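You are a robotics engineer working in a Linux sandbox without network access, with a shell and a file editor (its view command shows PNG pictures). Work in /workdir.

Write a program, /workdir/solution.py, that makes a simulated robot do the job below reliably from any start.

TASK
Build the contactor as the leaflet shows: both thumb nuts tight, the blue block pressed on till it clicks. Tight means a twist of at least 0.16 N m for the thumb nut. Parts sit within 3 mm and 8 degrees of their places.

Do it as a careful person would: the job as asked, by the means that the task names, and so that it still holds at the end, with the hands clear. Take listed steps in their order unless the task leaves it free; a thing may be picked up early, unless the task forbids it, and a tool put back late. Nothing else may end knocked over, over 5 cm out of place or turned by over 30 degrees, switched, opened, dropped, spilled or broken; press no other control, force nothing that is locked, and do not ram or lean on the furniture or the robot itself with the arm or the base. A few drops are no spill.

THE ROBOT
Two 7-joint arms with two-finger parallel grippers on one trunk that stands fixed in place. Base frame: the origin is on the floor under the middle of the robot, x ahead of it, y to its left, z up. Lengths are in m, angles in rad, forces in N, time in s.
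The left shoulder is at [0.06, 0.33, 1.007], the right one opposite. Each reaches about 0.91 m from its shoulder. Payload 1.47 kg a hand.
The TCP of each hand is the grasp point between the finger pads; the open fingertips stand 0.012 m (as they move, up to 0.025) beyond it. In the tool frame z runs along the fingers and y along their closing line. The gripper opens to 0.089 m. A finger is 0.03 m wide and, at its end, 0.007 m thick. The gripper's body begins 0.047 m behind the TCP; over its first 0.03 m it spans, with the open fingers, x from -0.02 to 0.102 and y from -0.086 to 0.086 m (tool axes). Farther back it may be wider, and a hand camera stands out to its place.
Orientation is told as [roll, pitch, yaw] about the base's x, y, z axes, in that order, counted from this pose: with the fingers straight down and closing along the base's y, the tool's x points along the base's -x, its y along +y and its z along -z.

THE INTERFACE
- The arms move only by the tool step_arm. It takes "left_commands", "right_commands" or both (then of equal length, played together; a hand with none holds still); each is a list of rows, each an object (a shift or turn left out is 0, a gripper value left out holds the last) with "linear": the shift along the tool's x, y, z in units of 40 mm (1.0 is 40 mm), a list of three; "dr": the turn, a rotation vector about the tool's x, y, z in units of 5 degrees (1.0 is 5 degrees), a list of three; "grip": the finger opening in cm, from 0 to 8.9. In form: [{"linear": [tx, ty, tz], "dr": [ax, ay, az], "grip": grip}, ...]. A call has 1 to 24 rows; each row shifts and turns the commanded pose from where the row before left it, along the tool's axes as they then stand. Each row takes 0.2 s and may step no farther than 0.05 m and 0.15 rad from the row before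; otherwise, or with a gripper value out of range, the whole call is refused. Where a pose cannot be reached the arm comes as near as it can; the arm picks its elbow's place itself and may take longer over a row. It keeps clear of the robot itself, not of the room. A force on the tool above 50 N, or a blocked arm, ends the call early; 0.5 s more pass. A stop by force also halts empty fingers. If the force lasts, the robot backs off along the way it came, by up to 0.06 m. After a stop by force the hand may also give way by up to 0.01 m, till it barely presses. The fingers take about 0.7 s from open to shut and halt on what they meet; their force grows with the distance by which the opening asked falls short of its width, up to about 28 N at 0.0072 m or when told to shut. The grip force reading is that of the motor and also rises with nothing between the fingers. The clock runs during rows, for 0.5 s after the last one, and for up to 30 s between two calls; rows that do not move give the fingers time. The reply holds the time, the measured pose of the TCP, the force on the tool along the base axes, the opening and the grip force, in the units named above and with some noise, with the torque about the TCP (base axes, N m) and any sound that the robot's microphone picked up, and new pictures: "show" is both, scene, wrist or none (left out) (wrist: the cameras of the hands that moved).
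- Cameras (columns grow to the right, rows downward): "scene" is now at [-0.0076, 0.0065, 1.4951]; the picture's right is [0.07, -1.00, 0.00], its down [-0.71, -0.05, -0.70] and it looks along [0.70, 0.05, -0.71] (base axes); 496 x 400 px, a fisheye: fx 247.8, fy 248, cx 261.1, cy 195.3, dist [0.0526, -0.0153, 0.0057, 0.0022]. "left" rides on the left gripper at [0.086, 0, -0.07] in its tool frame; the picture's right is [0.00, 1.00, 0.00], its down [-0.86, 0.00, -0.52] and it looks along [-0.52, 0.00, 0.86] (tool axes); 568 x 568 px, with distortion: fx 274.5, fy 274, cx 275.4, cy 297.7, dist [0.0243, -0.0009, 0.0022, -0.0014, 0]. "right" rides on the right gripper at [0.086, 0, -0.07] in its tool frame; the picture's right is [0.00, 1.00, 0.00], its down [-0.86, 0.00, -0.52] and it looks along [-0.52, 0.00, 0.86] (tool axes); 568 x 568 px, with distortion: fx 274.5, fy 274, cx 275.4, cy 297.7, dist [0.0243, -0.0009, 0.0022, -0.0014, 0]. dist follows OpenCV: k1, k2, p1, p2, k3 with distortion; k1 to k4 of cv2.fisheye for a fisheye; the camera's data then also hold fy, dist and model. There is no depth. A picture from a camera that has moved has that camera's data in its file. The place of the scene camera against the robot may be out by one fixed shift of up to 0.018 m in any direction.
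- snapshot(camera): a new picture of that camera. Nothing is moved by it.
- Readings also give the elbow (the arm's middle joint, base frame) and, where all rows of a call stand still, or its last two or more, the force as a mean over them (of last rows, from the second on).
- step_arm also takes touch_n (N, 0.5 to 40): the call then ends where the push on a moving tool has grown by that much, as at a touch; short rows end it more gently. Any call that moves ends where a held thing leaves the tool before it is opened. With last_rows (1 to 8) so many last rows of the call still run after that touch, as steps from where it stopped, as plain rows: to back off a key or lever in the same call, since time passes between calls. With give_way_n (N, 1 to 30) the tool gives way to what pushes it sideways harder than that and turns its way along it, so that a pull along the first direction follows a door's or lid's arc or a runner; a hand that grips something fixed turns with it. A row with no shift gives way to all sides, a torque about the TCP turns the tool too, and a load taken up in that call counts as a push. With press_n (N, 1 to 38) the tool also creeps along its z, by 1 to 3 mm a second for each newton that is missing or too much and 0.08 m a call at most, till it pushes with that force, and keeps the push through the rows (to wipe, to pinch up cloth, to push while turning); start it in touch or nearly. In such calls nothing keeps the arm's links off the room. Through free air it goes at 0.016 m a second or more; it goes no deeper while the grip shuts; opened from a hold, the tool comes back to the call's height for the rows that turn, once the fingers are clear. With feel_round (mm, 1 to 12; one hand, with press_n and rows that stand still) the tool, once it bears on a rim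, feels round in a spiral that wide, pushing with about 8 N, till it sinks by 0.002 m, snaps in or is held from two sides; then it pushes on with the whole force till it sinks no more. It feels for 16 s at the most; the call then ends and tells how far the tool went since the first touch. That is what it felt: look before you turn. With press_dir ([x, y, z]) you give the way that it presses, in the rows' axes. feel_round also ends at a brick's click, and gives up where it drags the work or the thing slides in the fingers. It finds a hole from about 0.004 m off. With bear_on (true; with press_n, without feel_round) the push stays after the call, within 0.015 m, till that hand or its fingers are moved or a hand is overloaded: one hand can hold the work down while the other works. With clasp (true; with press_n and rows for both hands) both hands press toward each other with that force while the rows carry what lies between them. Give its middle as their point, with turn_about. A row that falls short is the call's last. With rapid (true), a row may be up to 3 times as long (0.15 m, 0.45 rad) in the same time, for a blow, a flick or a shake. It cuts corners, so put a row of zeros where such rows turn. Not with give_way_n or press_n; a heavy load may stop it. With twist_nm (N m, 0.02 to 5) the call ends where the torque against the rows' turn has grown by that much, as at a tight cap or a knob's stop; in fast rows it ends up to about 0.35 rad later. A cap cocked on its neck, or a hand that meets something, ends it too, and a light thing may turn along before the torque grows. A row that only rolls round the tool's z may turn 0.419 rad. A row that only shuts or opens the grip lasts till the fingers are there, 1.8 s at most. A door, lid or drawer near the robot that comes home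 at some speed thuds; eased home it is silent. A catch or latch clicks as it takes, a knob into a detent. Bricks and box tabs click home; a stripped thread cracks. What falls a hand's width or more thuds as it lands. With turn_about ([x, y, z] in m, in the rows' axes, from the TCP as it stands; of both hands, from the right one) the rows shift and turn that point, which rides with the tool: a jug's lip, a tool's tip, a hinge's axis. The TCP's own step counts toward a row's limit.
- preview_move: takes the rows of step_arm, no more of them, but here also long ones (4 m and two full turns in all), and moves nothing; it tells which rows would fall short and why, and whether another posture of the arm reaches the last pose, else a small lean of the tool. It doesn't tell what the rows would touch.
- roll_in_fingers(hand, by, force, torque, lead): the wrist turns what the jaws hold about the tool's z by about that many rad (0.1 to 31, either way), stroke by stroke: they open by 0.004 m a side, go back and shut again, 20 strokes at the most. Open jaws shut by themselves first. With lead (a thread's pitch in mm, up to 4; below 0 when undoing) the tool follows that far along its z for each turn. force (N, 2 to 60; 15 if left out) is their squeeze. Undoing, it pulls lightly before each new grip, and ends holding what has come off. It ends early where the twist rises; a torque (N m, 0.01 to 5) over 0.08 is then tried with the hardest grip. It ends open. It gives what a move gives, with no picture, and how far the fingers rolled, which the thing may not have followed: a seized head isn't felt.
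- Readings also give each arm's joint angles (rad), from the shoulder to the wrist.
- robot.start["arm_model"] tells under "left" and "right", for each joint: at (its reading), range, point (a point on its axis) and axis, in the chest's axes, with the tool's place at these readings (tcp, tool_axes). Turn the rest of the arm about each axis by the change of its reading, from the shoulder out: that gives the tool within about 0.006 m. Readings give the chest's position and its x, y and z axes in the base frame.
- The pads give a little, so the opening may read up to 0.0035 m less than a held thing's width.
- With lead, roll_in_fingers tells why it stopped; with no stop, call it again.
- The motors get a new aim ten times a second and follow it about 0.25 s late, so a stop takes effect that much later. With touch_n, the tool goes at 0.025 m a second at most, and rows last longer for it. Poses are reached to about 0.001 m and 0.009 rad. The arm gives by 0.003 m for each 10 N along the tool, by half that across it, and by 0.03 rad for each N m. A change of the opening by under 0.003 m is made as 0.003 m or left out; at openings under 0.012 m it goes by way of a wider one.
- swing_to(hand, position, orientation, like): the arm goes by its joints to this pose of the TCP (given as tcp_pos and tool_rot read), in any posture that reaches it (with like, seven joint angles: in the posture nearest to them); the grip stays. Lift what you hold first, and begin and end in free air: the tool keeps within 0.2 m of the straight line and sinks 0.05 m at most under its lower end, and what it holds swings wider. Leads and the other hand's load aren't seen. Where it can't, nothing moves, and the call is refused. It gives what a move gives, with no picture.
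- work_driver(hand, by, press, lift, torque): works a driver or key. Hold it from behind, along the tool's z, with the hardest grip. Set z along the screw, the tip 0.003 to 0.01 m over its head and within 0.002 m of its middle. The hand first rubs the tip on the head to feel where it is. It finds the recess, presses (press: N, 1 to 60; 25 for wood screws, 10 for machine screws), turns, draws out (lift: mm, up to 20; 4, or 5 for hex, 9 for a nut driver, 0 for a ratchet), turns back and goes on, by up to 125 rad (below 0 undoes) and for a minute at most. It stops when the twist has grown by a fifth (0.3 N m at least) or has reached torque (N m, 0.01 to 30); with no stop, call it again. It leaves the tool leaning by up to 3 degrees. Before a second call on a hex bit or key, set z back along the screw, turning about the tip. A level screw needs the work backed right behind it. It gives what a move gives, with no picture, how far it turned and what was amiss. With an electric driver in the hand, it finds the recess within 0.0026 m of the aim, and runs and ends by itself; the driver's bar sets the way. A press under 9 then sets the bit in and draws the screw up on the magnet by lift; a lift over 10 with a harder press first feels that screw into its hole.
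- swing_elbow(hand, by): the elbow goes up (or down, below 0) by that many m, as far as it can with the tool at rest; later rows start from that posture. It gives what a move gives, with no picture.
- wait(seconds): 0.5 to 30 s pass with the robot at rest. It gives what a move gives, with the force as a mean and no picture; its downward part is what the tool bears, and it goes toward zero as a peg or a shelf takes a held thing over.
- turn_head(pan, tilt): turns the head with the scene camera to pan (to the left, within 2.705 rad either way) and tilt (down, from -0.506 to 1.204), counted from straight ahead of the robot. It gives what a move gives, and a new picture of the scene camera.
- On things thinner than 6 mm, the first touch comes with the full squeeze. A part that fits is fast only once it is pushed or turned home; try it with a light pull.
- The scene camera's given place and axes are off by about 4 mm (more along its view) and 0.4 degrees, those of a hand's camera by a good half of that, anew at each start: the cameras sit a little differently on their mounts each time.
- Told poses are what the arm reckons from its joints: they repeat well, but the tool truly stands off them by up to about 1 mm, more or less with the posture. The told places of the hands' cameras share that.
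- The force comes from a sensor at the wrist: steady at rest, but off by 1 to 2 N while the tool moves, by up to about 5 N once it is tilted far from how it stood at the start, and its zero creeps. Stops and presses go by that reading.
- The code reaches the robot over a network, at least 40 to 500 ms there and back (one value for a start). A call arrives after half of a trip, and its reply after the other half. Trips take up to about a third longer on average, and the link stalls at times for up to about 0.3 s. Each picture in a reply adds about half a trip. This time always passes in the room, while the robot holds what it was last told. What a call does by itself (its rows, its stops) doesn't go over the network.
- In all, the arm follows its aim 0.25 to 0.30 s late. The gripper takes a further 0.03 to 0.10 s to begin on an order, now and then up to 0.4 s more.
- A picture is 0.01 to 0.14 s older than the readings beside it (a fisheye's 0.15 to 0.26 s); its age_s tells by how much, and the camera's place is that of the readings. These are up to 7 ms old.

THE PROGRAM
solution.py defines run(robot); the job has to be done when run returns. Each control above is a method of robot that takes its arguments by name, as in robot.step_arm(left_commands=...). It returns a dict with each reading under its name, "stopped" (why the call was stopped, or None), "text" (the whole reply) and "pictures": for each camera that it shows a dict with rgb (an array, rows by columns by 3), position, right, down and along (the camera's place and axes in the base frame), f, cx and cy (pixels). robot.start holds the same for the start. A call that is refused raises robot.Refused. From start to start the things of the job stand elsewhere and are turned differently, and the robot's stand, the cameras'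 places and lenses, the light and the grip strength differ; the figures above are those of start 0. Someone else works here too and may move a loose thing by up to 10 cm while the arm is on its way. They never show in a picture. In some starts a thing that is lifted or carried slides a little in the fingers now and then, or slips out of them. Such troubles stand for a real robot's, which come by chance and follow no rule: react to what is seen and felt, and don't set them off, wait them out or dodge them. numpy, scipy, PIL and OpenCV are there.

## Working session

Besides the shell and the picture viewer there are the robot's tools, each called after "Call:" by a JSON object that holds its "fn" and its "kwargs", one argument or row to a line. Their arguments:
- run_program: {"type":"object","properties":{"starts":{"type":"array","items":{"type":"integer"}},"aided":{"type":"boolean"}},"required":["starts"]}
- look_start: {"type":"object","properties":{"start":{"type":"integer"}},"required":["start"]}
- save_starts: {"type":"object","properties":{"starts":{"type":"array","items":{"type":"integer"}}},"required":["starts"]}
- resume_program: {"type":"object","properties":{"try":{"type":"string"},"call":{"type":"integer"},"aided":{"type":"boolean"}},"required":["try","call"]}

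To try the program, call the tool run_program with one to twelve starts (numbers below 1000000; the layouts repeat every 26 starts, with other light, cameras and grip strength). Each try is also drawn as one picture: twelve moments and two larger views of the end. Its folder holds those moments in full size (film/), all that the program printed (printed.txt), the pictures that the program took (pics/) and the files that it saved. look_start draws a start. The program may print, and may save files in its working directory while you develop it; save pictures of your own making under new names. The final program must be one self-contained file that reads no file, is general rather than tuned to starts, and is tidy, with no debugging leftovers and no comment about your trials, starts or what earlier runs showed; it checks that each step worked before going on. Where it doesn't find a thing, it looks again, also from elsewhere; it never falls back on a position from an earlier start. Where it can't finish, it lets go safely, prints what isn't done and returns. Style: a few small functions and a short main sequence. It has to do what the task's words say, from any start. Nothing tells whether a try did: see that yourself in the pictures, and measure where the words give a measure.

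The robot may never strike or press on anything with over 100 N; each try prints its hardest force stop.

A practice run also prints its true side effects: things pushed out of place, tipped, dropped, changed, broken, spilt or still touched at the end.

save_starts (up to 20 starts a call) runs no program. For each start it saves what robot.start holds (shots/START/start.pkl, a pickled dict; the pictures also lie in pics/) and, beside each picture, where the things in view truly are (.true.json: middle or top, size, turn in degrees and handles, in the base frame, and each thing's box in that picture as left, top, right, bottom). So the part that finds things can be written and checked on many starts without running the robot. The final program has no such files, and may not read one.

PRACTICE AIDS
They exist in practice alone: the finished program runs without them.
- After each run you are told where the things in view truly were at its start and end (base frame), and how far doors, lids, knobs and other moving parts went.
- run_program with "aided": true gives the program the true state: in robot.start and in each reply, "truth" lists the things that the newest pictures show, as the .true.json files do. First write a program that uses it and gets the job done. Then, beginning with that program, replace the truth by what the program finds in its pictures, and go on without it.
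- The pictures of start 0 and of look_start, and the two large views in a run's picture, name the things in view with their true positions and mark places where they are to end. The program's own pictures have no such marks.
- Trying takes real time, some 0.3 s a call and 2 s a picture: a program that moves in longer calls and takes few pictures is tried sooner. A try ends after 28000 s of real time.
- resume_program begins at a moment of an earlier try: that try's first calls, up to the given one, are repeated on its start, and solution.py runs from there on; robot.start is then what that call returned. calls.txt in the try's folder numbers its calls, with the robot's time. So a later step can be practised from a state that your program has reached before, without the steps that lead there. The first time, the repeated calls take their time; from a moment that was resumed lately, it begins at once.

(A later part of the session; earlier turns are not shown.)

```bash
cd /workdir; cat src/d_arm.py src/e_bench.py
```

```text
# ---------------------------------------------------------------- moving

CLEAR = BENCH + 0.15  # nothing on the bench stands this high


def hand_pose(x, y, z, heading=0.0, tilt=0.0, roll=0.0):
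    """Fingers down, the camera toward `heading`; `tilt` swings the fingertips that way."""
    return pose(x, y, z, heading, -tilt, 180 + roll)


def hand_figures(T):
    roll, pitch, heading = Rotation.from_matrix(T[:3, :3]).as_euler('xyz', degrees=True)
    return np.r_[T[:3, 3], heading, -pitch, wrap(roll - 180)]


def path_between(start, end, stride):
    a, b = hand_figures(start), hand_figures(end)
    count = int(max(norm((b - a)[:3]) / stride, norm((b - a)[3:]) / 7)) + 1
    return [hand_pose(*figures) for figures in np.linspace(a, b, count + 1)[1:]]


def overhead(grasp):
    """A pose from which the camera looks steeply down on what the fingers would hold at `grasp`."""
    x, y, z, heading, tilt, _ = hand_figures(grasp)
    tilt = np.clip(tilt, 0, 40)
    return pose(x, y, 0, heading) @ hand_pose(0.06 * (tilt / 45 - 1), 0, max(z + 0.08, CLEAR + 0.025), 0, tilt)


class Arm:
    """One arm. `pose` is where the tool reads, `aim` where it was told to be, `held` its `load`'s pose in the tool."""

    def __init__(self, robot, side):
        self.robot, self.side, self.sign = robot, side, 1 if side == 'left' else -1
        self.shoulder = np.add(robot.start['arm_model'][side]['point'][1], robot.start['chest position'])
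        self.mount, self.load, self.held = np.eye(4), None, None
        self.read(robot.start)

    def read(self, reply):
        self.pose = self.aim = tool_pose(reply, self.side)
        self.gap, self.squeezing = reply[self.side + '_finger_gap'], reply[self.side + '_grasp_force'] > 8
        if self.load:
            self.load.pose = self.pose @ self.held
            if self.gap < 3 * MM or 'left the tool' in str(reply['stopped']):
                self.load = None
                raise Trouble('it slipped out of the fingers')
        return reply

    def step(self, rows, aim, **options):
        reply = self.read(self.robot.step_arm(**{self.side + '_commands': rows}, **options))
        if reply['stopped']:
            aim = at_height(aim, self.pose[2, 3])
        lag = twist_of(inv(aim) @ self.pose)
        if norm(lag[:3]) < 2.5 * MM and norm(lag[3:]) < 0.02:
            self.aim = aim @ nudge(0.15 * lag)
        return reply

    def follow(self, path, **options):
        """Whether the tool went all the way. Only a move with `touch_n` may end early."""
        for i in range(0, len(path), 24):
            leg = path[i:i + 24]
            twists = [twist_of(inv(p) @ q) for p, q in zip([self.aim] + leg, leg)]
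            rows = [{'linear': (t[:3] / 0.04).tolist(), 'dr': (np.degrees(t[3:]) / 5).tolist()} for t in twists]
            if self.step(rows, leg[-1], **options)['stopped']:
                expect(options, 'the arm met something')
                return False
            expect(norm((self.pose - leg[-1])[:3, 3]) < 0.04, 'the arm does not reach there')
        return True

    def move(self, target, stride=0.04, **options):
        return self.follow(path_between(self.aim, target, stride), **options)

    def grip(self, gap):
        self.step([{'grip': min(gap * 100, 8.9)}, {}], self.aim)

    def release(self):
        self.load = None
        self.grip(self.gap + 0.008)

    def lower_to(self, target):
        """Across at the hand's height, then gently down. Where it touches something, it backs off a little."""
        self.move(at_height(target, self.aim[2, 3]))
        arrived = self.move(target, 0.005, touch_n=4)
        if not arrived:
            self.move(raised(self.aim, 1.5 * MM))
        return arrived

    def travel(self, target):
        """With an empty hand: up, across above everything and down."""
        if self.aim[2, 3] < CLEAR + 0.02:
            self.move(at_height(self.aim, CLEAR + 0.025))
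        if target[2, 3] > CLEAR + 0.02:
            self.move(self.within_reach(target))
        else:
            expect(self.lower_to(target), 'the hand met something')

    def look(self, target=None):
        if target is not None:
            self.travel(target)
        return Photo(self.step([{}], self.aim, show='wrist'), self.side, self.mount)

    def look_around(self, x, y):
        """Pictures from straight above a place on the bench and from both sides of it."""
        above = hand_pose(x, y, CLEAR + 0.13, 0, np.interp(x, (0.55, 0.8), (10, 30))) @ pose(-0.086, 0, 0.07)
        return [self.look(pose(y=aside * self.sign) @ above) for aside in (0, -0.1, 0.1)]

    def park(self):
        """Out of the other arm's way, with the elbow set upright again."""
        home = hand_pose(0.52, self.sign * 0.36, CLEAR + 0.12, 0, 15)
        if abs(self.pose - home).max() < 0.02:
            return
        self.move(at_height(self.aim, max(self.aim[2, 3], CLEAR + 0.075)))
        turn = Rotation.from_matrix((home @ pose(pitch=180))[:3, :3]).as_euler('xyz')
        try:
            self.read(self.robot.swing_to(hand=self.side, position=home[:3, 3].tolist(), orientation=turn.tolist(),
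                                          like=[0, 0, 0, 2, 0, 1, 0]))
        except self.robot.Refused:
            say('SWING REFUSED')  #D
            self.move(home)

    def reaches(self, T, spare=0.0):
        """Whether the arm gets there without stretching out, winding up or straightening its wrist."""
        flange, (heading, tilt) = apply(T, np.array([0, 0, -0.247])) - self.shoulder, hand_figures(T)[3:5]
        stretch = np.hypot(flange @ T[:3, 2], norm(np.cross(flange, T[:3, 2])) - 0.076)
        return stretch < 0.625 - spare and (50 < abs(heading) < 130 if not -25 < tilt < 45 else abs(heading) < 140)

    def within_reach(self, T):
        """The pose drawn back as far as need be."""
        return next(filter(self.reaches, (pose(-back) @ T for back in np.arange(0, 0.3, 0.005))), T)


def arm_at(arms, y):
    """The arm on that side of the bench, with the other one out of its way."""
    near, far = arms if y > 0 else arms[::-1]
    far.park()
    return near


# ---------------------------------------------------------------- keeping track of the parts

KITS = {'left': dict(housing=1, carrier=1, coil=1, pad=1, core=1, spring=2),
        'right': dict(cover=1, block=1, bridge=3, terminal=6, nut=2)}
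SEEN = 0.45  # the share of its edges that a part has to show
PLAY = 0.012  # how much wider than a part the fingers open to take it
POSSIBLE, LIKELY, CERTAIN = 0.22, 0.36, 0.42  # grades of likeness


def sweeps(bodies, points, margin):
    """Whether these bodies (shape, pose) come that near to any of the points on their way down from above."""
    below = bodies[0][1][:3, 3] - [0, 0, 100]
    points = points[norm((points - below)[:, :2], axis=1) < 0.25]
    return any(shape.hides(apply(inv(place), below), apply(inv(place), points), margin).any() for shape, place in bodies)


def outside(mat, points):
    return (points[..., :2] @ mat[:, :2].T + mat[:, 2]).max(-1)


def hand_at(tool, gap):
    return [(gripper(round(gap / MM)), tool), (CAMERA_AND_WRIST, tool)]


class Bench:
    """What is known of the things on the bench."""

    def __init__(self):
        self.built, self.loose = [], []
        self.pins = []  # on which the springs stood
        self.mats = {}  # the outline of each arm's mat
        self.barred = []  # tool poses that the hand did not get down to
        self.upset = False  # whether the last attempt went wrong

    @property
    def parts(self):
        return self.built + self.loose

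    def obstacles(self, but):
        return np.vstack([np.zeros(3)] + [part.points for part in self.parts + self.pins if part is not but])

    def floor(self, points):
        return np.where(np.any([outside(mat, points) < 0 for mat in self.mats.values()], axis=0), MAT, BENCH)

    def access(self, arm, part):
        """A test of whether the arm's open fingers get down to a grip on the part, with `spare` room."""
        obstacles = self.obstacles(part)

        def gets_at(tool, width, spare=0.0):
            if width > 0.08 or not arm.reaches(tool, spare) or any(norm((tool - T) * [1, 1, 1, 20]) < 0.2 for T in self.barred):
                return False
            hand = hand_at(tool, width + PLAY)
            points = apply(tool, hand[0][0].points)
            return (points[:, 2] - self.floor(points)).min() > -2.5 * MM and not sweeps(hand, obstacles, MM + spare)
        return gets_at

    def gather(self, photos, kind, count):
        """Takes note of up to `count` parts of a kind that stand on a mat."""
        found = ranked(pair for photo in photos for pair in spot_standing(photo, kind, MAT, self.parts))
        mat, new = mat_outline(photos[0], self.parts), []
        for part in (part for likeness, part in found if likeness > LIKELY and outside(mat, part.middle) < 0):
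            if len(new) < count and all(norm(part.middle - other.middle) > 0.015 for other in new):
                new.append(part)
        say('gather', kind, len(new), np.array([s for s, p in found[:2 * count + 1]]))  #D
        self.loose += new
        return new

    def recognise(self, photos, kind):
        """The likeness and the part for the likeliest unknown thing of this kind in the pictures."""
        found = []
        for colour in LOOKS[kind]:
            known = self.loose + [part for part in self.built if part.kind == ('base' if colour in LOOKS['core'][1:] else kind)]
            found += spot_lying({photo: photo.mask(colour, known) for photo in photos}, kind, self.parts)
        return best((likeness * (0.7 if part.bottom < self.floor(part.points).min() - 5 * MM else 1), part)
                    for likeness, part in found if part.middle[0] < LEAFLET)

    def correct(self, part, place):
        """Takes note that a part is at that place. What is built moves as one."""
        moved = place @ inv(part.pose)
        for other in self.built if part in self.built else [part]:
            other.pose = moved @ other.pose

    def locate(self, photos, part, spread):
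        """Refines a part's pose, and tells whether the newest picture shows it there."""
        others, tried = [p for p in self.parts if p is not part and (p.sure or p.kind != part.kind)], []
        for shift in ((0, 0, 0), (0, 3, 0), (0, -3, 0), (3, 0, 0), (-3, 0, 0)):
            guess = part.moved_to(part.middle + np.multiply(shift, MM))
            if part.kind == 'spring':
                align({photo: photo.mask(part.kind) for photo in photos}, guess, 10)
            else:
                fit(photos, [guess], spread, others)
            tried.append((support(photos, guess, others) + 0.03 * (not tried), guess))
            if tried[-1][0] > 0.9:
                break
        _, found = best(tried)
        seen = support(photos[-1:], found, others) > SEEN
        say('locate', part.kind, fig(found.pose), 'by', fig(inv(part.pose) @ found.pose)[[0, 1, 2, 5]], np.array([support([p], found, others) for p in photos]), np.array([t[0] for t in tried]), err(found))  #D
        if seen:
            self.correct(part, found.pose)
        return seen

    def free_places(self, arm, part, turn=pose(), lowest=0.0):
        """Level places on the arm's side for the part, turned so and its middle at least `lowest` up, the roomiest first."""
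        others, mat = cKDTree(self.obstacles(part)[:, :2]), self.mats[arm.side]
        now, places = part.points[::5, :2], []
        for yaw in (0, 30, -30, 75, -75):
            turned = Part(part.kind, pose(yaw=yaw) @ turn @ pose(*-part.middle) @ part.pose)
            footprint, height = turned.points[::5, :2], max(-turned.bottom, lowest)
            for at in itertools.product(np.arange(0.56, 0.79, 0.015), arm.sign * np.arange(-0.03, 0.56, 0.02)):
                off_mat = outside(mat, footprint + at)
                if off_mat.max() < -0.01 or off_mat.min() > 0.02:
                    trail = np.linspace(footprint + at, now, 6 if part.kind == 'housing' else 1)  # that is slid, not lifted
                    room = others.query(trail, distance_upper_bound=0.05)[0].min(1).clip(0, 0.04)
                    cost = off_mat.max().clip(-0.03, 0.02) + 0.05 * norm(at - now.mean(0)) + abs(yaw) / 3000 - room.min()
                    if room[0] > 0.012:
                        places.append((-cost, pose(*at, height + (MAT if off_mat.max() < 0 else BENCH)) @ turned.pose))
        return [place for _, place in ranked(places)]


def survey(arms, bench, side):
    """Finds the parts on one mat and, by seeing them from several sides, how that arm's camera sits on its hand."""
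    y, kit = 0.27 if side == 'left' else -0.27, KITS[side]
    arm, bench.loose = arm_at(arms, y), [part for part in bench.loose if part.kind not in kit]
    arm.park()
    photos = [arm.look(hand_pose(0.56, y, 1.0, 0, 25)), arm.look(hand_pose(0.67, y, 0.98, 0, 31))]
    solid = [part for kind in kit if kind != 'spring' for part in bench.gather(photos, kind, kit[kind])]
    expect(len(solid) > 2, f'the {side} kit was not found')
    for headings in ((0, 35), (90, -90)):
        photos += [arm.look(hand_pose(0.63, y, CLEAR, heading)) for heading in headings]
        arm.mount = arm.mount @ fit(photos, solid, doubt(5, 0.3, 0, 5), bench.parts, (10, 7, 5, 3, 2, 2), doubt(3, 3, 0.4, 0.4))
    springs = bench.gather(photos[:4], 'spring', kit['spring']) if 'spring' in kit else []
    for spring in springs:
        bench.locate(photos[:4], spring, None)
        bench.pins.append(Part('pin', spring.pose))
    parts = solid + springs
    bench.mats[side] = mat_outline(photos[0], parts)
    missing = collections.Counter(kit) - collections.Counter(part.kind for part in parts)
    bench.loose += [Part(kind, pose(0.68, y, MAT), sure=False) for kind in missing.elements()]
    say('mount', fig(arm.mount), len(parts), min(support(photos, p, bench.parts) for p in solid))  #D


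def search(arms, bench, kind, near):
    """Looks for a part near a place, then all over the bench, and takes note of how it lies."""
    def examine(place):
        likeness, part = bench.recognise(arm_at(arms, place[1]).look_around(*place), kind)
        say('search', kind, np.array(place), round(likeness, 2), part and fig(part.pose), part and err(part))  #D
        return likeness, part

    found = []
    places = sorted(itertools.product((0.6, 0.8), (-0.44, -0.24, -0.06, 0.06, 0.24, 0.44)), key=lambda p: norm(p - near[:2]))
    for place in [near[:2]] + places:
        likeness, part = examine(place)
        if likeness > POSSIBLE and norm(part.middle[:2] - place) > 0.05:
            likeness, part = examine(part.middle[:2])
        found.append((likeness, part))
        if likeness > CERTAIN:
            break
    likeness, part = best(found)
    if likeness > POSSIBLE:
        bench.loose.append(part)


def spares(arms, bench, kind):
    """The loose parts of a kind, after looking for every part that has gone astray."""
    strays = [part for part in bench.loose if not part.sure]
    if all(part.kind != kind for part in bench.loose):
        strays.append(Part(kind, pose(0.74, -0.01)))
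    bench.loose = [part for part in bench.loose if part.sure]
    for part in strays:
        search(arms, bench, part.kind, part.middle)
    found = [part for part in bench.loose if part.kind == kind]
    expect(found, 'it was not found')
    return found


def find_contactor(arm, bench):
    """Finds what is built afresh if it has been pushed aside."""
    body = [part for part in bench.built if part.kind in ('base', 'housing', 'cover')][-1]
    photos = arm.look_around(*body.middle[:2])
    if not bench.locate(photos[::-1], body, doubt(3, 0, 0, 3)):
        _, found = best(spot_standing(photos[0], body.kind, body.pose[2, 3], bench.loose))
        expect(found, 'the contactor was not found')
        bench.correct(body, min(found.alike(), key=lambda T: norm(T - body.pose)))
        bench.locate(photos[::-1], body, doubt(3, 0, 0, 3))
```

```bash
cd /workdir; cat src/f_handling.py
```

```text
# ---------------------------------------------------------------- handling

# How parts are held for fitting: the hand's heading against the part, the fingertips' place on it, its width there (mm).
Hold = collections.namedtuple('Hold', 'heading x y z width')
HOLDS = {
    'base': [Hold(heading, STUD, 0, 85, 6) for heading in (90, 50, 130)],
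    'pad': [Hold(180, 0, 0, 3.5, 18)], 'core': [Hold(180, 0, 0, 18, 18)], 'coil': [Hold(180, 0, 0, 2, 46)],
    'spring': [Hold(90, 0, 0, 30, 13)], 'carrier': [Hold(90, 0, 0, 18, 10)], 'housing': [Hold(180, 0, 0, 50, 58)],
    'terminal': [Hold(90, 0, 2, 2, 14), Hold(-90, 0, 2, 2, 14)], 'bridge': [Hold(90, 0, 0, 2, 14)],
    'cover': [Hold(0, 0, 0, 16, 58)], 'nut': [Hold(90, 0, 0, 3, 24)], 'block': [Hold(90, 0, 0, 6, 44)],
}
# By these a part can be moved about where the fingers do not get round all of it.
HANDLES = {'spring': Shape(rod(13, 20, 44)), 'carrier': Shape(box(10, 10, 30, 42)),
           'housing': Shape(box(5, 6, 71.5, 79, 0, -PEG)), 'cover': Shape(box(20, 26, 35.5, 42))}


def fitting_grips(arm, part, place, steepest=40):
    """Grips (the tool's pose, the width, the part's pose to match) by which the arm can fit the part at that place."""
    starts = sorted(part.alike(), key=lambda T: abs(wrap(yaw_of(T) - yaw_of(place))))
    for hold, tilt, start in itertools.product(HOLDS[part.kind], range(0, steepest + 1, 4), starts):
        tips = np.array([hold.x, hold.y, hold.z + 15 * np.sin(np.radians(tilt))]) * MM
        on_part = hand_pose(*tips, hold.heading, tilt) @ pose(z=-fingertip(hold.width * MM))
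        if arm.reaches(place @ on_part):
            yield start @ on_part, hold.width * MM, start


def rough_grip(part, shape, heading, tilt, aside=0.0):
    """The grip that takes a part, however it lies, by that shape. A tilted hand uses its fingers' lowest corners."""
    points = apply(pose(yaw=-heading) @ part.pose, shape.points)
    (x, y, z), width = (points.min(0) + points.max(0)) / 2, min(np.ptp(points[:, 1]), 0.1)
    x += aside + np.clip(tilt / 20, -1, 1) * (0.015 * np.cos(np.radians(tilt)) - 2 * MM)
    z = max(points[:, 2].min() + 1.5 * MM, z - 8 * MM) + 0.015 * abs(np.sin(np.radians(tilt)))
    return pose(yaw=heading) @ hand_pose(x, y, z, 0, tilt) @ pose(z=-fingertip(width)), width, part.pose


def moving_grips(part):
    """Rough grips, the squarest first, at which the fingers do not come down on the part itself."""
    across = yaw_of(part.pose, (abs(part.pose[2, :3]) + 3 * (part.shape.high - part.shape.low)).argmin())
    for skew, quarter, aside, tilt, shape, half in itertools.product(
            (0, 15, -15, 30, -30, 45), (90, 0), (0, 0.01, -0.01), (0, 10, 20, 30, -15, 40, 50),
            (part.shape, HANDLES.get(part.kind)), (0, 180)):
        if shape:
            tool, width, start = rough_grip(part, shape, across + skew + quarter + half, tilt, aside)
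            if not sweeps(hand_at(tool, width + PLAY), part.points, -0.5 * MM):
                yield tool, width, start


def tipping_grips(part):
    """Pairs of grips on a fallen part: tilting the hand from the first to the second turns it a quarter toward upright."""
    handle, righted = HANDLES.get(part.kind, part.shape), Part(part.kind, part.righting @ part.pose)
    for half, tilts in ((180, (55, -35)), (0, (-35, 55))) if part.fallen else ():
        first, second = (rough_grip(part, handle, part.lie + half, tilt) for tilt in tilts)
        if part.kind in ('housing', 'cover'):  # their handles leave room for the fingers' upper corners only
            tool, width, _ = rough_grip(righted, handle, part.lie + half, tilts[1])
            first = inv(part.righting) @ tool, width, part.pose
        yield first, second


def pick(arm, bench, part, grip, slack):
    """Looks at the part from two heights and closes the fingers on it, within `slack` of the depth and width meant."""
    tool, width, part.pose = grip
    on_part, part.sure, photos = inv(part.pose) @ tool, False, []
    arm.travel(overhead(tool))
    arm.grip(width + PLAY)
    for spread, above in ((doubt(5, 0, 0, 5), part.top + 0.036 - tool[2, 3]), (doubt(3, 3, 0, 3), 0)):
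        photos.append(arm.look())
        expect(bench.locate(photos, part, spread) or not part.upright, 'it is no longer where it was')
        tool = raised(part.pose @ on_part, above)
        if not arm.lower_to(tool) and arm.pose[2, 3] > tool[2, 3] + slack:
            bench.barred.append(part.pose @ on_part)
            raise Trouble('the fingers did not get round it')
    arm.grip(0)
    say('gripped', arm.gap, round(width, 4), hand_figures(arm.pose)[3:])  #D
    expect(max(width - 2 * slack, 3 * MM) < arm.gap < width + 2.5 * MM, 'the fingers did not close on it')
    middle = apply(arm.pose, apply(inv(arm.pose), part.middle) * [1, 0, 1] + apply(inv(tool), part.middle) * [0, 1, 0])
    part.pose = Part(part.kind, arm.pose @ inv(on_part)).moved_to(middle).pose  # the fingers square and centre it
    if part.kind != 'spring':
        fit([arm.look()], [part], doubt(0.7, 0.05, 0, 0.05), bench.parts)
    arm.load, arm.held = part, inv(arm.pose) @ part.pose


def route(arm, obstacles, stops, margin):
    """The tool's path with its load over these stops, rising wherever something stands in the way."""
    path = [arm.aim]
    for stop in stops:
        for tool in path_between(path[-1], at_height(stop, path[-1][2, 3]), 0.02):
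            tool = at_height(tool, path[-1][2, 3])
            while sweeps(hand_at(tool, arm.gap) + [(arm.load.shape, tool @ arm.held)], obstacles, margin):
                tool = raised(tool, 0.012)
                path.append(raised(path[-1], 0.012))
            path.append(tool)
    return path


def carry(arm, bench, place, lift=0.012):
    """Brings the load over a place: straight there, or round from behind if that keeps it much lower."""
    arm.move(raised(arm.aim, lift), 0.005)
    end, obstacles = place @ inv(arm.held), bench.obstacles(arm.load)
    behind = [arm.within_reach(pose(0.085, aside * arm.sign) @ end) for aside in (0.1, 0)]
    straight, around = (route(arm, obstacles, stops + [end], min(lift, 0.012)) for stops in ([], behind))
    say('carry', len(straight), len(around), round((straight[-1] - around[-1])[2, 3], 3))  #D
    arm.follow(around if around[-1][2, 3] < straight[-1][2, 3] - 0.055 else straight)


def put_down(arm, bench, place, lift=0.012):
    """Carries the load to a place, lowers it till it bears and lets go."""
    part = arm.load
    climb = Part(part.kind, place).bottom - part.bottom
    carry(arm, bench, place, lift + max(climb, 0))
    arm.move(raised(place, -0.01) @ inv(arm.held), 0.002, touch_n=3)
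    arm.release()
    part.pose = place


def shift(arm, bench, part, place):
    """Whether a part could be laid nearer to being fitted at that place: more upright, within reach, in the open."""
    gets_at = bench.access(arm, part)

    def leads_on(between):
        laid = Part(part.kind, between)
        ways = tipping_grips(laid) if laid.fallen else zip(fitting_grips(arm, laid, place, 12))
        return any(all(gets_at(tool, width, 0.006) for tool, width, _ in way) for way in ways)

    part.pose = min(part.alike(), key=lambda T: (round(T[2, 1]), abs(wrap(yaw_of(T) - yaw_of(place)))))
    tipping = [first for first, _ in tipping_grips(part)]
    for grips, turn, lowest in ((tipping, part.righting, 0.022), (moving_grips(part), pose(), 0)):
        places = None
        for tool, width, start in (grip for grip in grips if gets_at(*grip[:2])):
            if places is None:
                places = bench.free_places(arm, part, turn, lowest)
                leading_on = list(itertools.islice(filter(leads_on, places), 150))
                for_other_arm = [T for T in places if arm.sign * Part(part.kind, T).middle[1] < 0]
                places = leading_on + places if grips is tipping else leading_on or for_other_arm
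            for between in (T for T in places if gets_at(T @ inv(start) @ tool, width)):
                say('via', fig(between), hand_figures(tool)[3:], hand_figures(between @ inv(start) @ tool)[3:])  #D
                was_upright = part.upright
                pick(arm, bench, part, (tool, width, start), 0.02)
                put_down(arm, bench, between, 0.003 if part.kind == 'housing' and width < 0.02 else 0.012 + lowest)
                part.sure = was_upright
                return True
    return False


def slide_contactor(arm, bench, place):
    """Slides what is built across the bench, by the end of its housing."""
    base = bench.built[0]
    on_base = hand_pose(-0.058 * arm.sign, 0, 0.068 + fingertip(0.058), 90 + 90 * arm.sign)
    arm.travel(at_height(base.pose @ on_base, CLEAR + 0.025))
    arm.grip(0.058 + PLAY)
    arm.travel(base.pose @ on_base)
    arm.grip(0)
    arm.move(place @ on_base, 0.004, touch_n=20)
    bench.correct(base, at_height(pose(*apply(arm.pose, inv(on_base)[:3, 3]), yaw_of(place)), BENCH))
    arm.release()
    find_contactor(arm, bench)


def fetch(arms, bench, kind, mate, seat):
    """Takes a part so that it can be fitted on that seat, after shifting it as often as need be. Returns the arm."""
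    def order(part):
        in_the_way = norm((part.pose - WORKPLACE)[:2, 3]) < 0.12
        turn = abs(wrap(yaw_of(part.pose) - yaw_of(mate.pose @ seat), SYMMETRY[kind])) if part.upright else 45
        return not in_the_way, turn // 45, abs(part.middle[1])

    base, housed = bench.built[0], any(part.kind == 'housing' for part in bench.built)
    for _ in range(8):
        part = min(spares(arms, bench, kind), key=order)
        arm, displaced = arm_at(arms, part.middle[1]), norm((base.pose - WORKPLACE)[:2, 3]) > 0.025
        gets_at = bench.access(arm, part)
        grips = [grip for grip in fitting_grips(arm, part, mate.pose @ seat) if part.upright and gets_at(*grip[:2])]
        if grips and not (housed and displaced and order(part)[0] == 0):
            if housed and displaced:
                slide_contactor(arm, bench, WORKPLACE)
            pick(arm, bench, part, grips[0], 2.5 * MM)
            return arm
        if not shift(arm, bench, part, mate.pose @ seat):
            part.sure = False
            expect(housed and not displaced, 'the fingers cannot get at it')
            slide_contactor(arm, bench, pose(0.06 * np.sign(base.middle[0] - part.middle[0])) @ WORKPLACE)
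        arm.park()
    raise Trouble('it could not be stood up within reach')
```

```bash
cd /workdir; cat src/g_building.py
```

```text
# ---------------------------------------------------------------- building

# `seat` is the part's place on its `mate`. It meets the mate `entry` mm above that and is let go `short` mm above it.
Step = collections.namedtuple('Step', 'kind mate seat entry short', defaults=[0])
WORKPLACE = pose(0.615, 0.008, BENCH, -90)
STEPS = [
    Step('pad', 'base', pose(z=0.006), 16, 13),
    Step('core', 'base', pose(z=0.014), 8),
    Step('coil', 'base', pose(z=0.024), 26),
    *[Step('spring', 'base', pose(s * STUD * MM, z=0.014), 114, 18) for s in SIDES],
    Step('carrier', 'base', pose(z=0.053), 72),
    Step('housing', 'base', pose(z=0.006), 62),
    *[Step('terminal', 'housing', pose(x * MM, s * PEG * MM, 0.072, 90 - 90 * s), 8) for s in SIDES for x in POLES],
    *[Step('bridge', 'carrier', pose(x * MM, z=0.039), 13) for x in POLES],
    Step('cover', 'housing', pose(z=0.072), 18),
    *[Step('nut', 'cover', pose(s * STUD * MM, z=0.036), 14, 6) for s in SIDES],
    Step('block', 'cover', pose(z=0.036), 6),
]


def place_base(arms, bench):
    """Sets the base down square, where both hands reach it from straight above."""
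    base, = spares(arms, bench, 'base')
    arm, off = arm_at(arms, -1), inv(WORKPLACE) @ base.pose
    if norm(off[:2, 3]) > 0.01 or abs(wrap(yaw_of(off), 180)) > 5 or not base.upright:
        base.sure = False
        grips = [grip for grip in fitting_grips(arm, base, WORKPLACE) if bench.access(arm, base)(*grip[:2])]
        expect(grips, 'the fingers cannot get at it')
        pick(arm, bench, base, grips[0], 2.5 * MM)
        put_down(arm, bench, WORKPLACE)
    base.pose, base.sure = min(base.alike(), key=lambda T: norm(T - WORKPLACE)), False
    above = hand_pose(*base.middle[:2], CLEAR + 0.025)
    photos = [arm.look(pose(-0.06) @ above), arm.look(above)]
    expect(bench.locate(photos, base, doubt(3, 2, 0, 3)), 'it does not stand where it was put')
    bench.loose.remove(base)
    bench.built.append(base)


def check_hold(arm, bench, photo):
    """Whether the picture shows the load square in the fingers. Takes note if it has slid down in them."""
    part, tried = arm.load, []
    others = [other for other in bench.parts if other is not part]
    for slide in (0, 2.5, 5, 7.5, 10, 12.5, 15) if part.kind != 'spring' else ():
        guess = Part(part.kind, raised(part.pose, -slide * MM))
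        fit([photo], [guess], doubt(0.2, 2, 1, 0.1) if slide else doubt(0.5, 0.2, 0.3, 0.2), others, (3, 3, 2))
        tried.append((support([photo], guess, others) + 0.15 * (slide == 0), guess.pose))
    seen, where = max(tried, key=lambda t: t[0], default=(1, part.pose))
    say('slid', fig(inv(part.pose) @ where), np.array([t[0] for t in tried]), arm.gap, err(part))  #D
    if seen > SEEN and norm((where - part.pose)[:3, 3]) > 2 * MM:
        say('TROUBLE slide')  #D
        part.pose, arm.held = where, inv(arm.pose) @ where
    return seen > SEEN


def line_up(arm, bench, mate, step):
    """Brings the load just over its seat and measures the mate afresh."""
    carry(arm, bench, mate.pose @ step.seat)
    photos = [arm.look()]
    expect(check_hold(arm, bench, photos[0]), 'it has turned in the fingers')
    bench.locate(photos, mate, doubt(1.5, 0, 0, 0.3))
    if not arm.move(raised(mate.pose @ step.seat, (step.entry + 5) * MM) @ inv(arm.held), 0.003, touch_n=3):
        arm.move(raised(arm.aim, 4 * MM))
    photos.append(arm.look())
    check_hold(arm, bench, photos[1])
    hides_mate = step.kind in ('housing', 'cover')
    expect(bench.locate(photos, mate, doubt(1, 0.5, 0, 0.3)) or hides_mate, 'the contactor is no longer where it was')


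def lower(arm, bench, place):
    """Lowers the load lightly. Where it bears too early, it is lifted and tried again along a small spiral."""
    centre, lowest, tries = place, np.inf, 0
    while tries < 40:
        radius, angle = 0.3 * MM * np.sqrt(tries), 2.4 * tries
        wobble = 0.008 * np.sin(np.array([0.9, 1.3, 2.0]) * tries)
        aim = turned_in_place(centre, [radius * np.cos(angle), radius * np.sin(angle), 0, *wobble]) @ inv(arm.held)
        arm.move(at_height(aim, arm.aim[2, 3]))
        arm.move(raised(aim, -1.5 * MM), MM, touch_n=2)
        say('peck', tries, fig(inv(place) @ arm.pose @ arm.held))  #D
        above = (arm.load.pose - place)[2, 3]
        if above < min(1.6 + 0.2 * tries, 2.2) * MM:
            return
        if above < lowest - 3 * MM:
            centre, lowest, tries = pose(*(aim @ arm.held - place)[:3, 3]) @ place, above, 0
        arm.move(raised(arm.aim, 2 * MM))
        tries += 1
        if tries % 10 == 3:
            check_hold(arm, bench, arm.look())
    raise Trouble('it does not go down onto its seat')


def tighten(arm, nut):
    """Runs the nut down its stud till the wrist feels well over the twist asked for."""
    tool = nut.pose @ hand_pose(0, 0, 0.007 + fingertip(0.024), 90)
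    for _ in range(6):
        arm.grip(0.024 + PLAY)
        expect(arm.lower_to(tool), 'the fingers did not get round it')
        arm.grip(0)
        expect(arm.gap > 0.02, 'the fingers did not close on it')
        reply = arm.read(arm.robot.roll_in_fingers(hand=arm.side, by=25, lead=1.0, torque=0.25))
        say('roll', fig(arm.pose), reply['fingers rolled'], reply['stopped'], reply.get('heard'))  #D
        if 'rose to the torque' in str(reply['stopped']):
            return
    raise Trouble('it did not come tight')


def press_home(arm, block):
    """Presses on the block's ridge, to both sides of its middle, harder and harder till it clicks."""
    ridge = block.pose @ hand_pose(0, 0, 0.031 + fingertip(0.02), 90)
    arm.travel(raised(ridge, 0.008))
    arm.grip(0.02)
    arm.move(raised(ridge, -3 * MM), MM, touch_n=3)
    for force in (15, 24, 32, 38, 38):
        reply = arm.step([{}] * 10, arm.aim, press_n=force)
        say('press', force, reply[arm.side + '_wrist_force'], (arm.pose - ridge)[:3, 3] * 1000, reply.get('heard'))  #D
        if any(sound in str(reply.get('heard')) for sound in ('snap', 'click')):
            return
    raise Trouble('it did not click')


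def is_seated(arm, bench, mate, step, proud=0):
    """Whether two pictures show the part on its seat, or up to `proud` mm above it."""
    part = Part(step.kind, mate.pose @ step.seat)
    above = hand_pose(*part.middle[:2], max(part.top + 0.08, CLEAR + 0.025))
    photos = [arm.look(above), arm.look(pose(-0.06) @ above)]
    bench.locate(photos, mate, doubt(2, 1, 0, 2))
    guesses = [Part(step.kind, raised(mate.pose @ step.seat, above * MM)) for above in range(proud + 1)]
    _, part = best((support(photos, guess, bench.parts), guess) for guess in guesses)
    seen = bench.locate(photos, part, doubt(2, 2, 0, 2))
    colour = max(cover(photo, photo.mask(look), part)[0] for photo in photos for look in LOOKS[part.kind])
    off = twist_of(inv(mate.pose @ step.seat) @ part.pose)
    say('seated', seen, round(float(colour), 2), fig(nudge(off)))  #D
    return seen and colour > 0.35 and max(norm(off[:2]), off[2] - proud * MM) < 3 * MM and norm(off[3:]) < np.radians(8)


def install(arms, bench, step):
    """Fetches one part and fits it, unless an attempt that went wrong has left it in its place."""
    mate = next(part for part in bench.built if part.kind == step.mate)
    arm = arm_at(arms, 1 if step.kind in KITS['left'] else -1)
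    if bench.upset:
        find_contactor(arm, bench)
    proud = step.short if step.kind == 'nut' else 0
    if not (bench.upset and is_seated(arm, bench, mate, step, proud)):
        arm = fetch(arms, bench, step.kind, mate, step.seat)
        line_up(arm, bench, mate, step)
        lower(arm, bench, raised(mate.pose @ step.seat, step.short * MM))
        arm.release()
    if step.kind == 'nut':
        tighten(arm, Part(step.kind, mate.pose @ step.seat))
    expect(is_seated(arm, bench, mate, step), 'it does not sit in its place')
    part = Part(step.kind, mate.pose @ step.seat)
    if step.kind == 'block':
        press_home(arm, part)
    bench.loose = [p for p in bench.loose if p.kind != step.kind or (p.sure and norm(p.middle - part.middle) > 5 * MM)]
    bench.built.append(part)


def withdraw(arm, bench):
    """Puts back what the hand still holds, lets go and clears the bench."""
    mishaps = contextlib.suppress(Trouble, arm.robot.Refused)
    with mishaps:
        if arm.load:
            places = [T for T in bench.free_places(arm, arm.load) if arm.reaches(T @ inv(arm.held))]
            put_down(arm, bench, WORKPLACE if arm.load.kind == 'base' else (places + [arm.load.pose])[0])
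    with mishaps:
        if arm.load or arm.squeezing:
            arm.release()
        arm.park()


def persist(job, arms, bench, *details):
    """Does a job, and after a mishap clears up and tries it again."""
    for attempt in range(6):
        bench.upset = attempt > 0
        try:
            return job(arms, bench, *details)
        except (Trouble, arms[0].robot.Refused) as mishap:
            reason = str(mishap)
            say('TROUBLE', details and details[0][0], reason)  #D
            mark('trouble')  #D
        finally:
            for arm in arms:
                withdraw(arm, bench)
    raise Trouble(reason)


def run(robot):
    arms, bench = [Arm(robot, 'left'), Arm(robot, 'right')], Bench()
    try:
        for side in KITS:
            persist(survey, arms, bench, side)
        persist(place_base, arms, bench)
        for step in STEPS:
            persist(install, arms, bench, step)
        print('The contactor is built: both nuts are tight and the block has clicked on.')
    except Trouble as reason:
        left = (['base'] + [step.kind for step in STEPS])[len(bench.built):]
        print(f'Stopped at the {left[0]}: {reason}. Not fitted: {", ".join(left)}.')
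```

```bash
cd /workdir; cat dev/final.py; python dev/final.py; wc solution.py; grep -n "say(\|mark(\|truth\|#D" solution.py; python -c "import solution"; python -m pyflakes solution.py 2>&1 | head
```

```text
import glob
src=''.join(open(f).read() for f in sorted(glob.glob('/workdir/src/*.py')))
open('/workdir/solution.py','w').write(''.join(l for l in src.splitlines(True) if not l.rstrip().endswith('#D')))
 1203  7836 60186 solution.py
python3.13: No module named pyflakes
```

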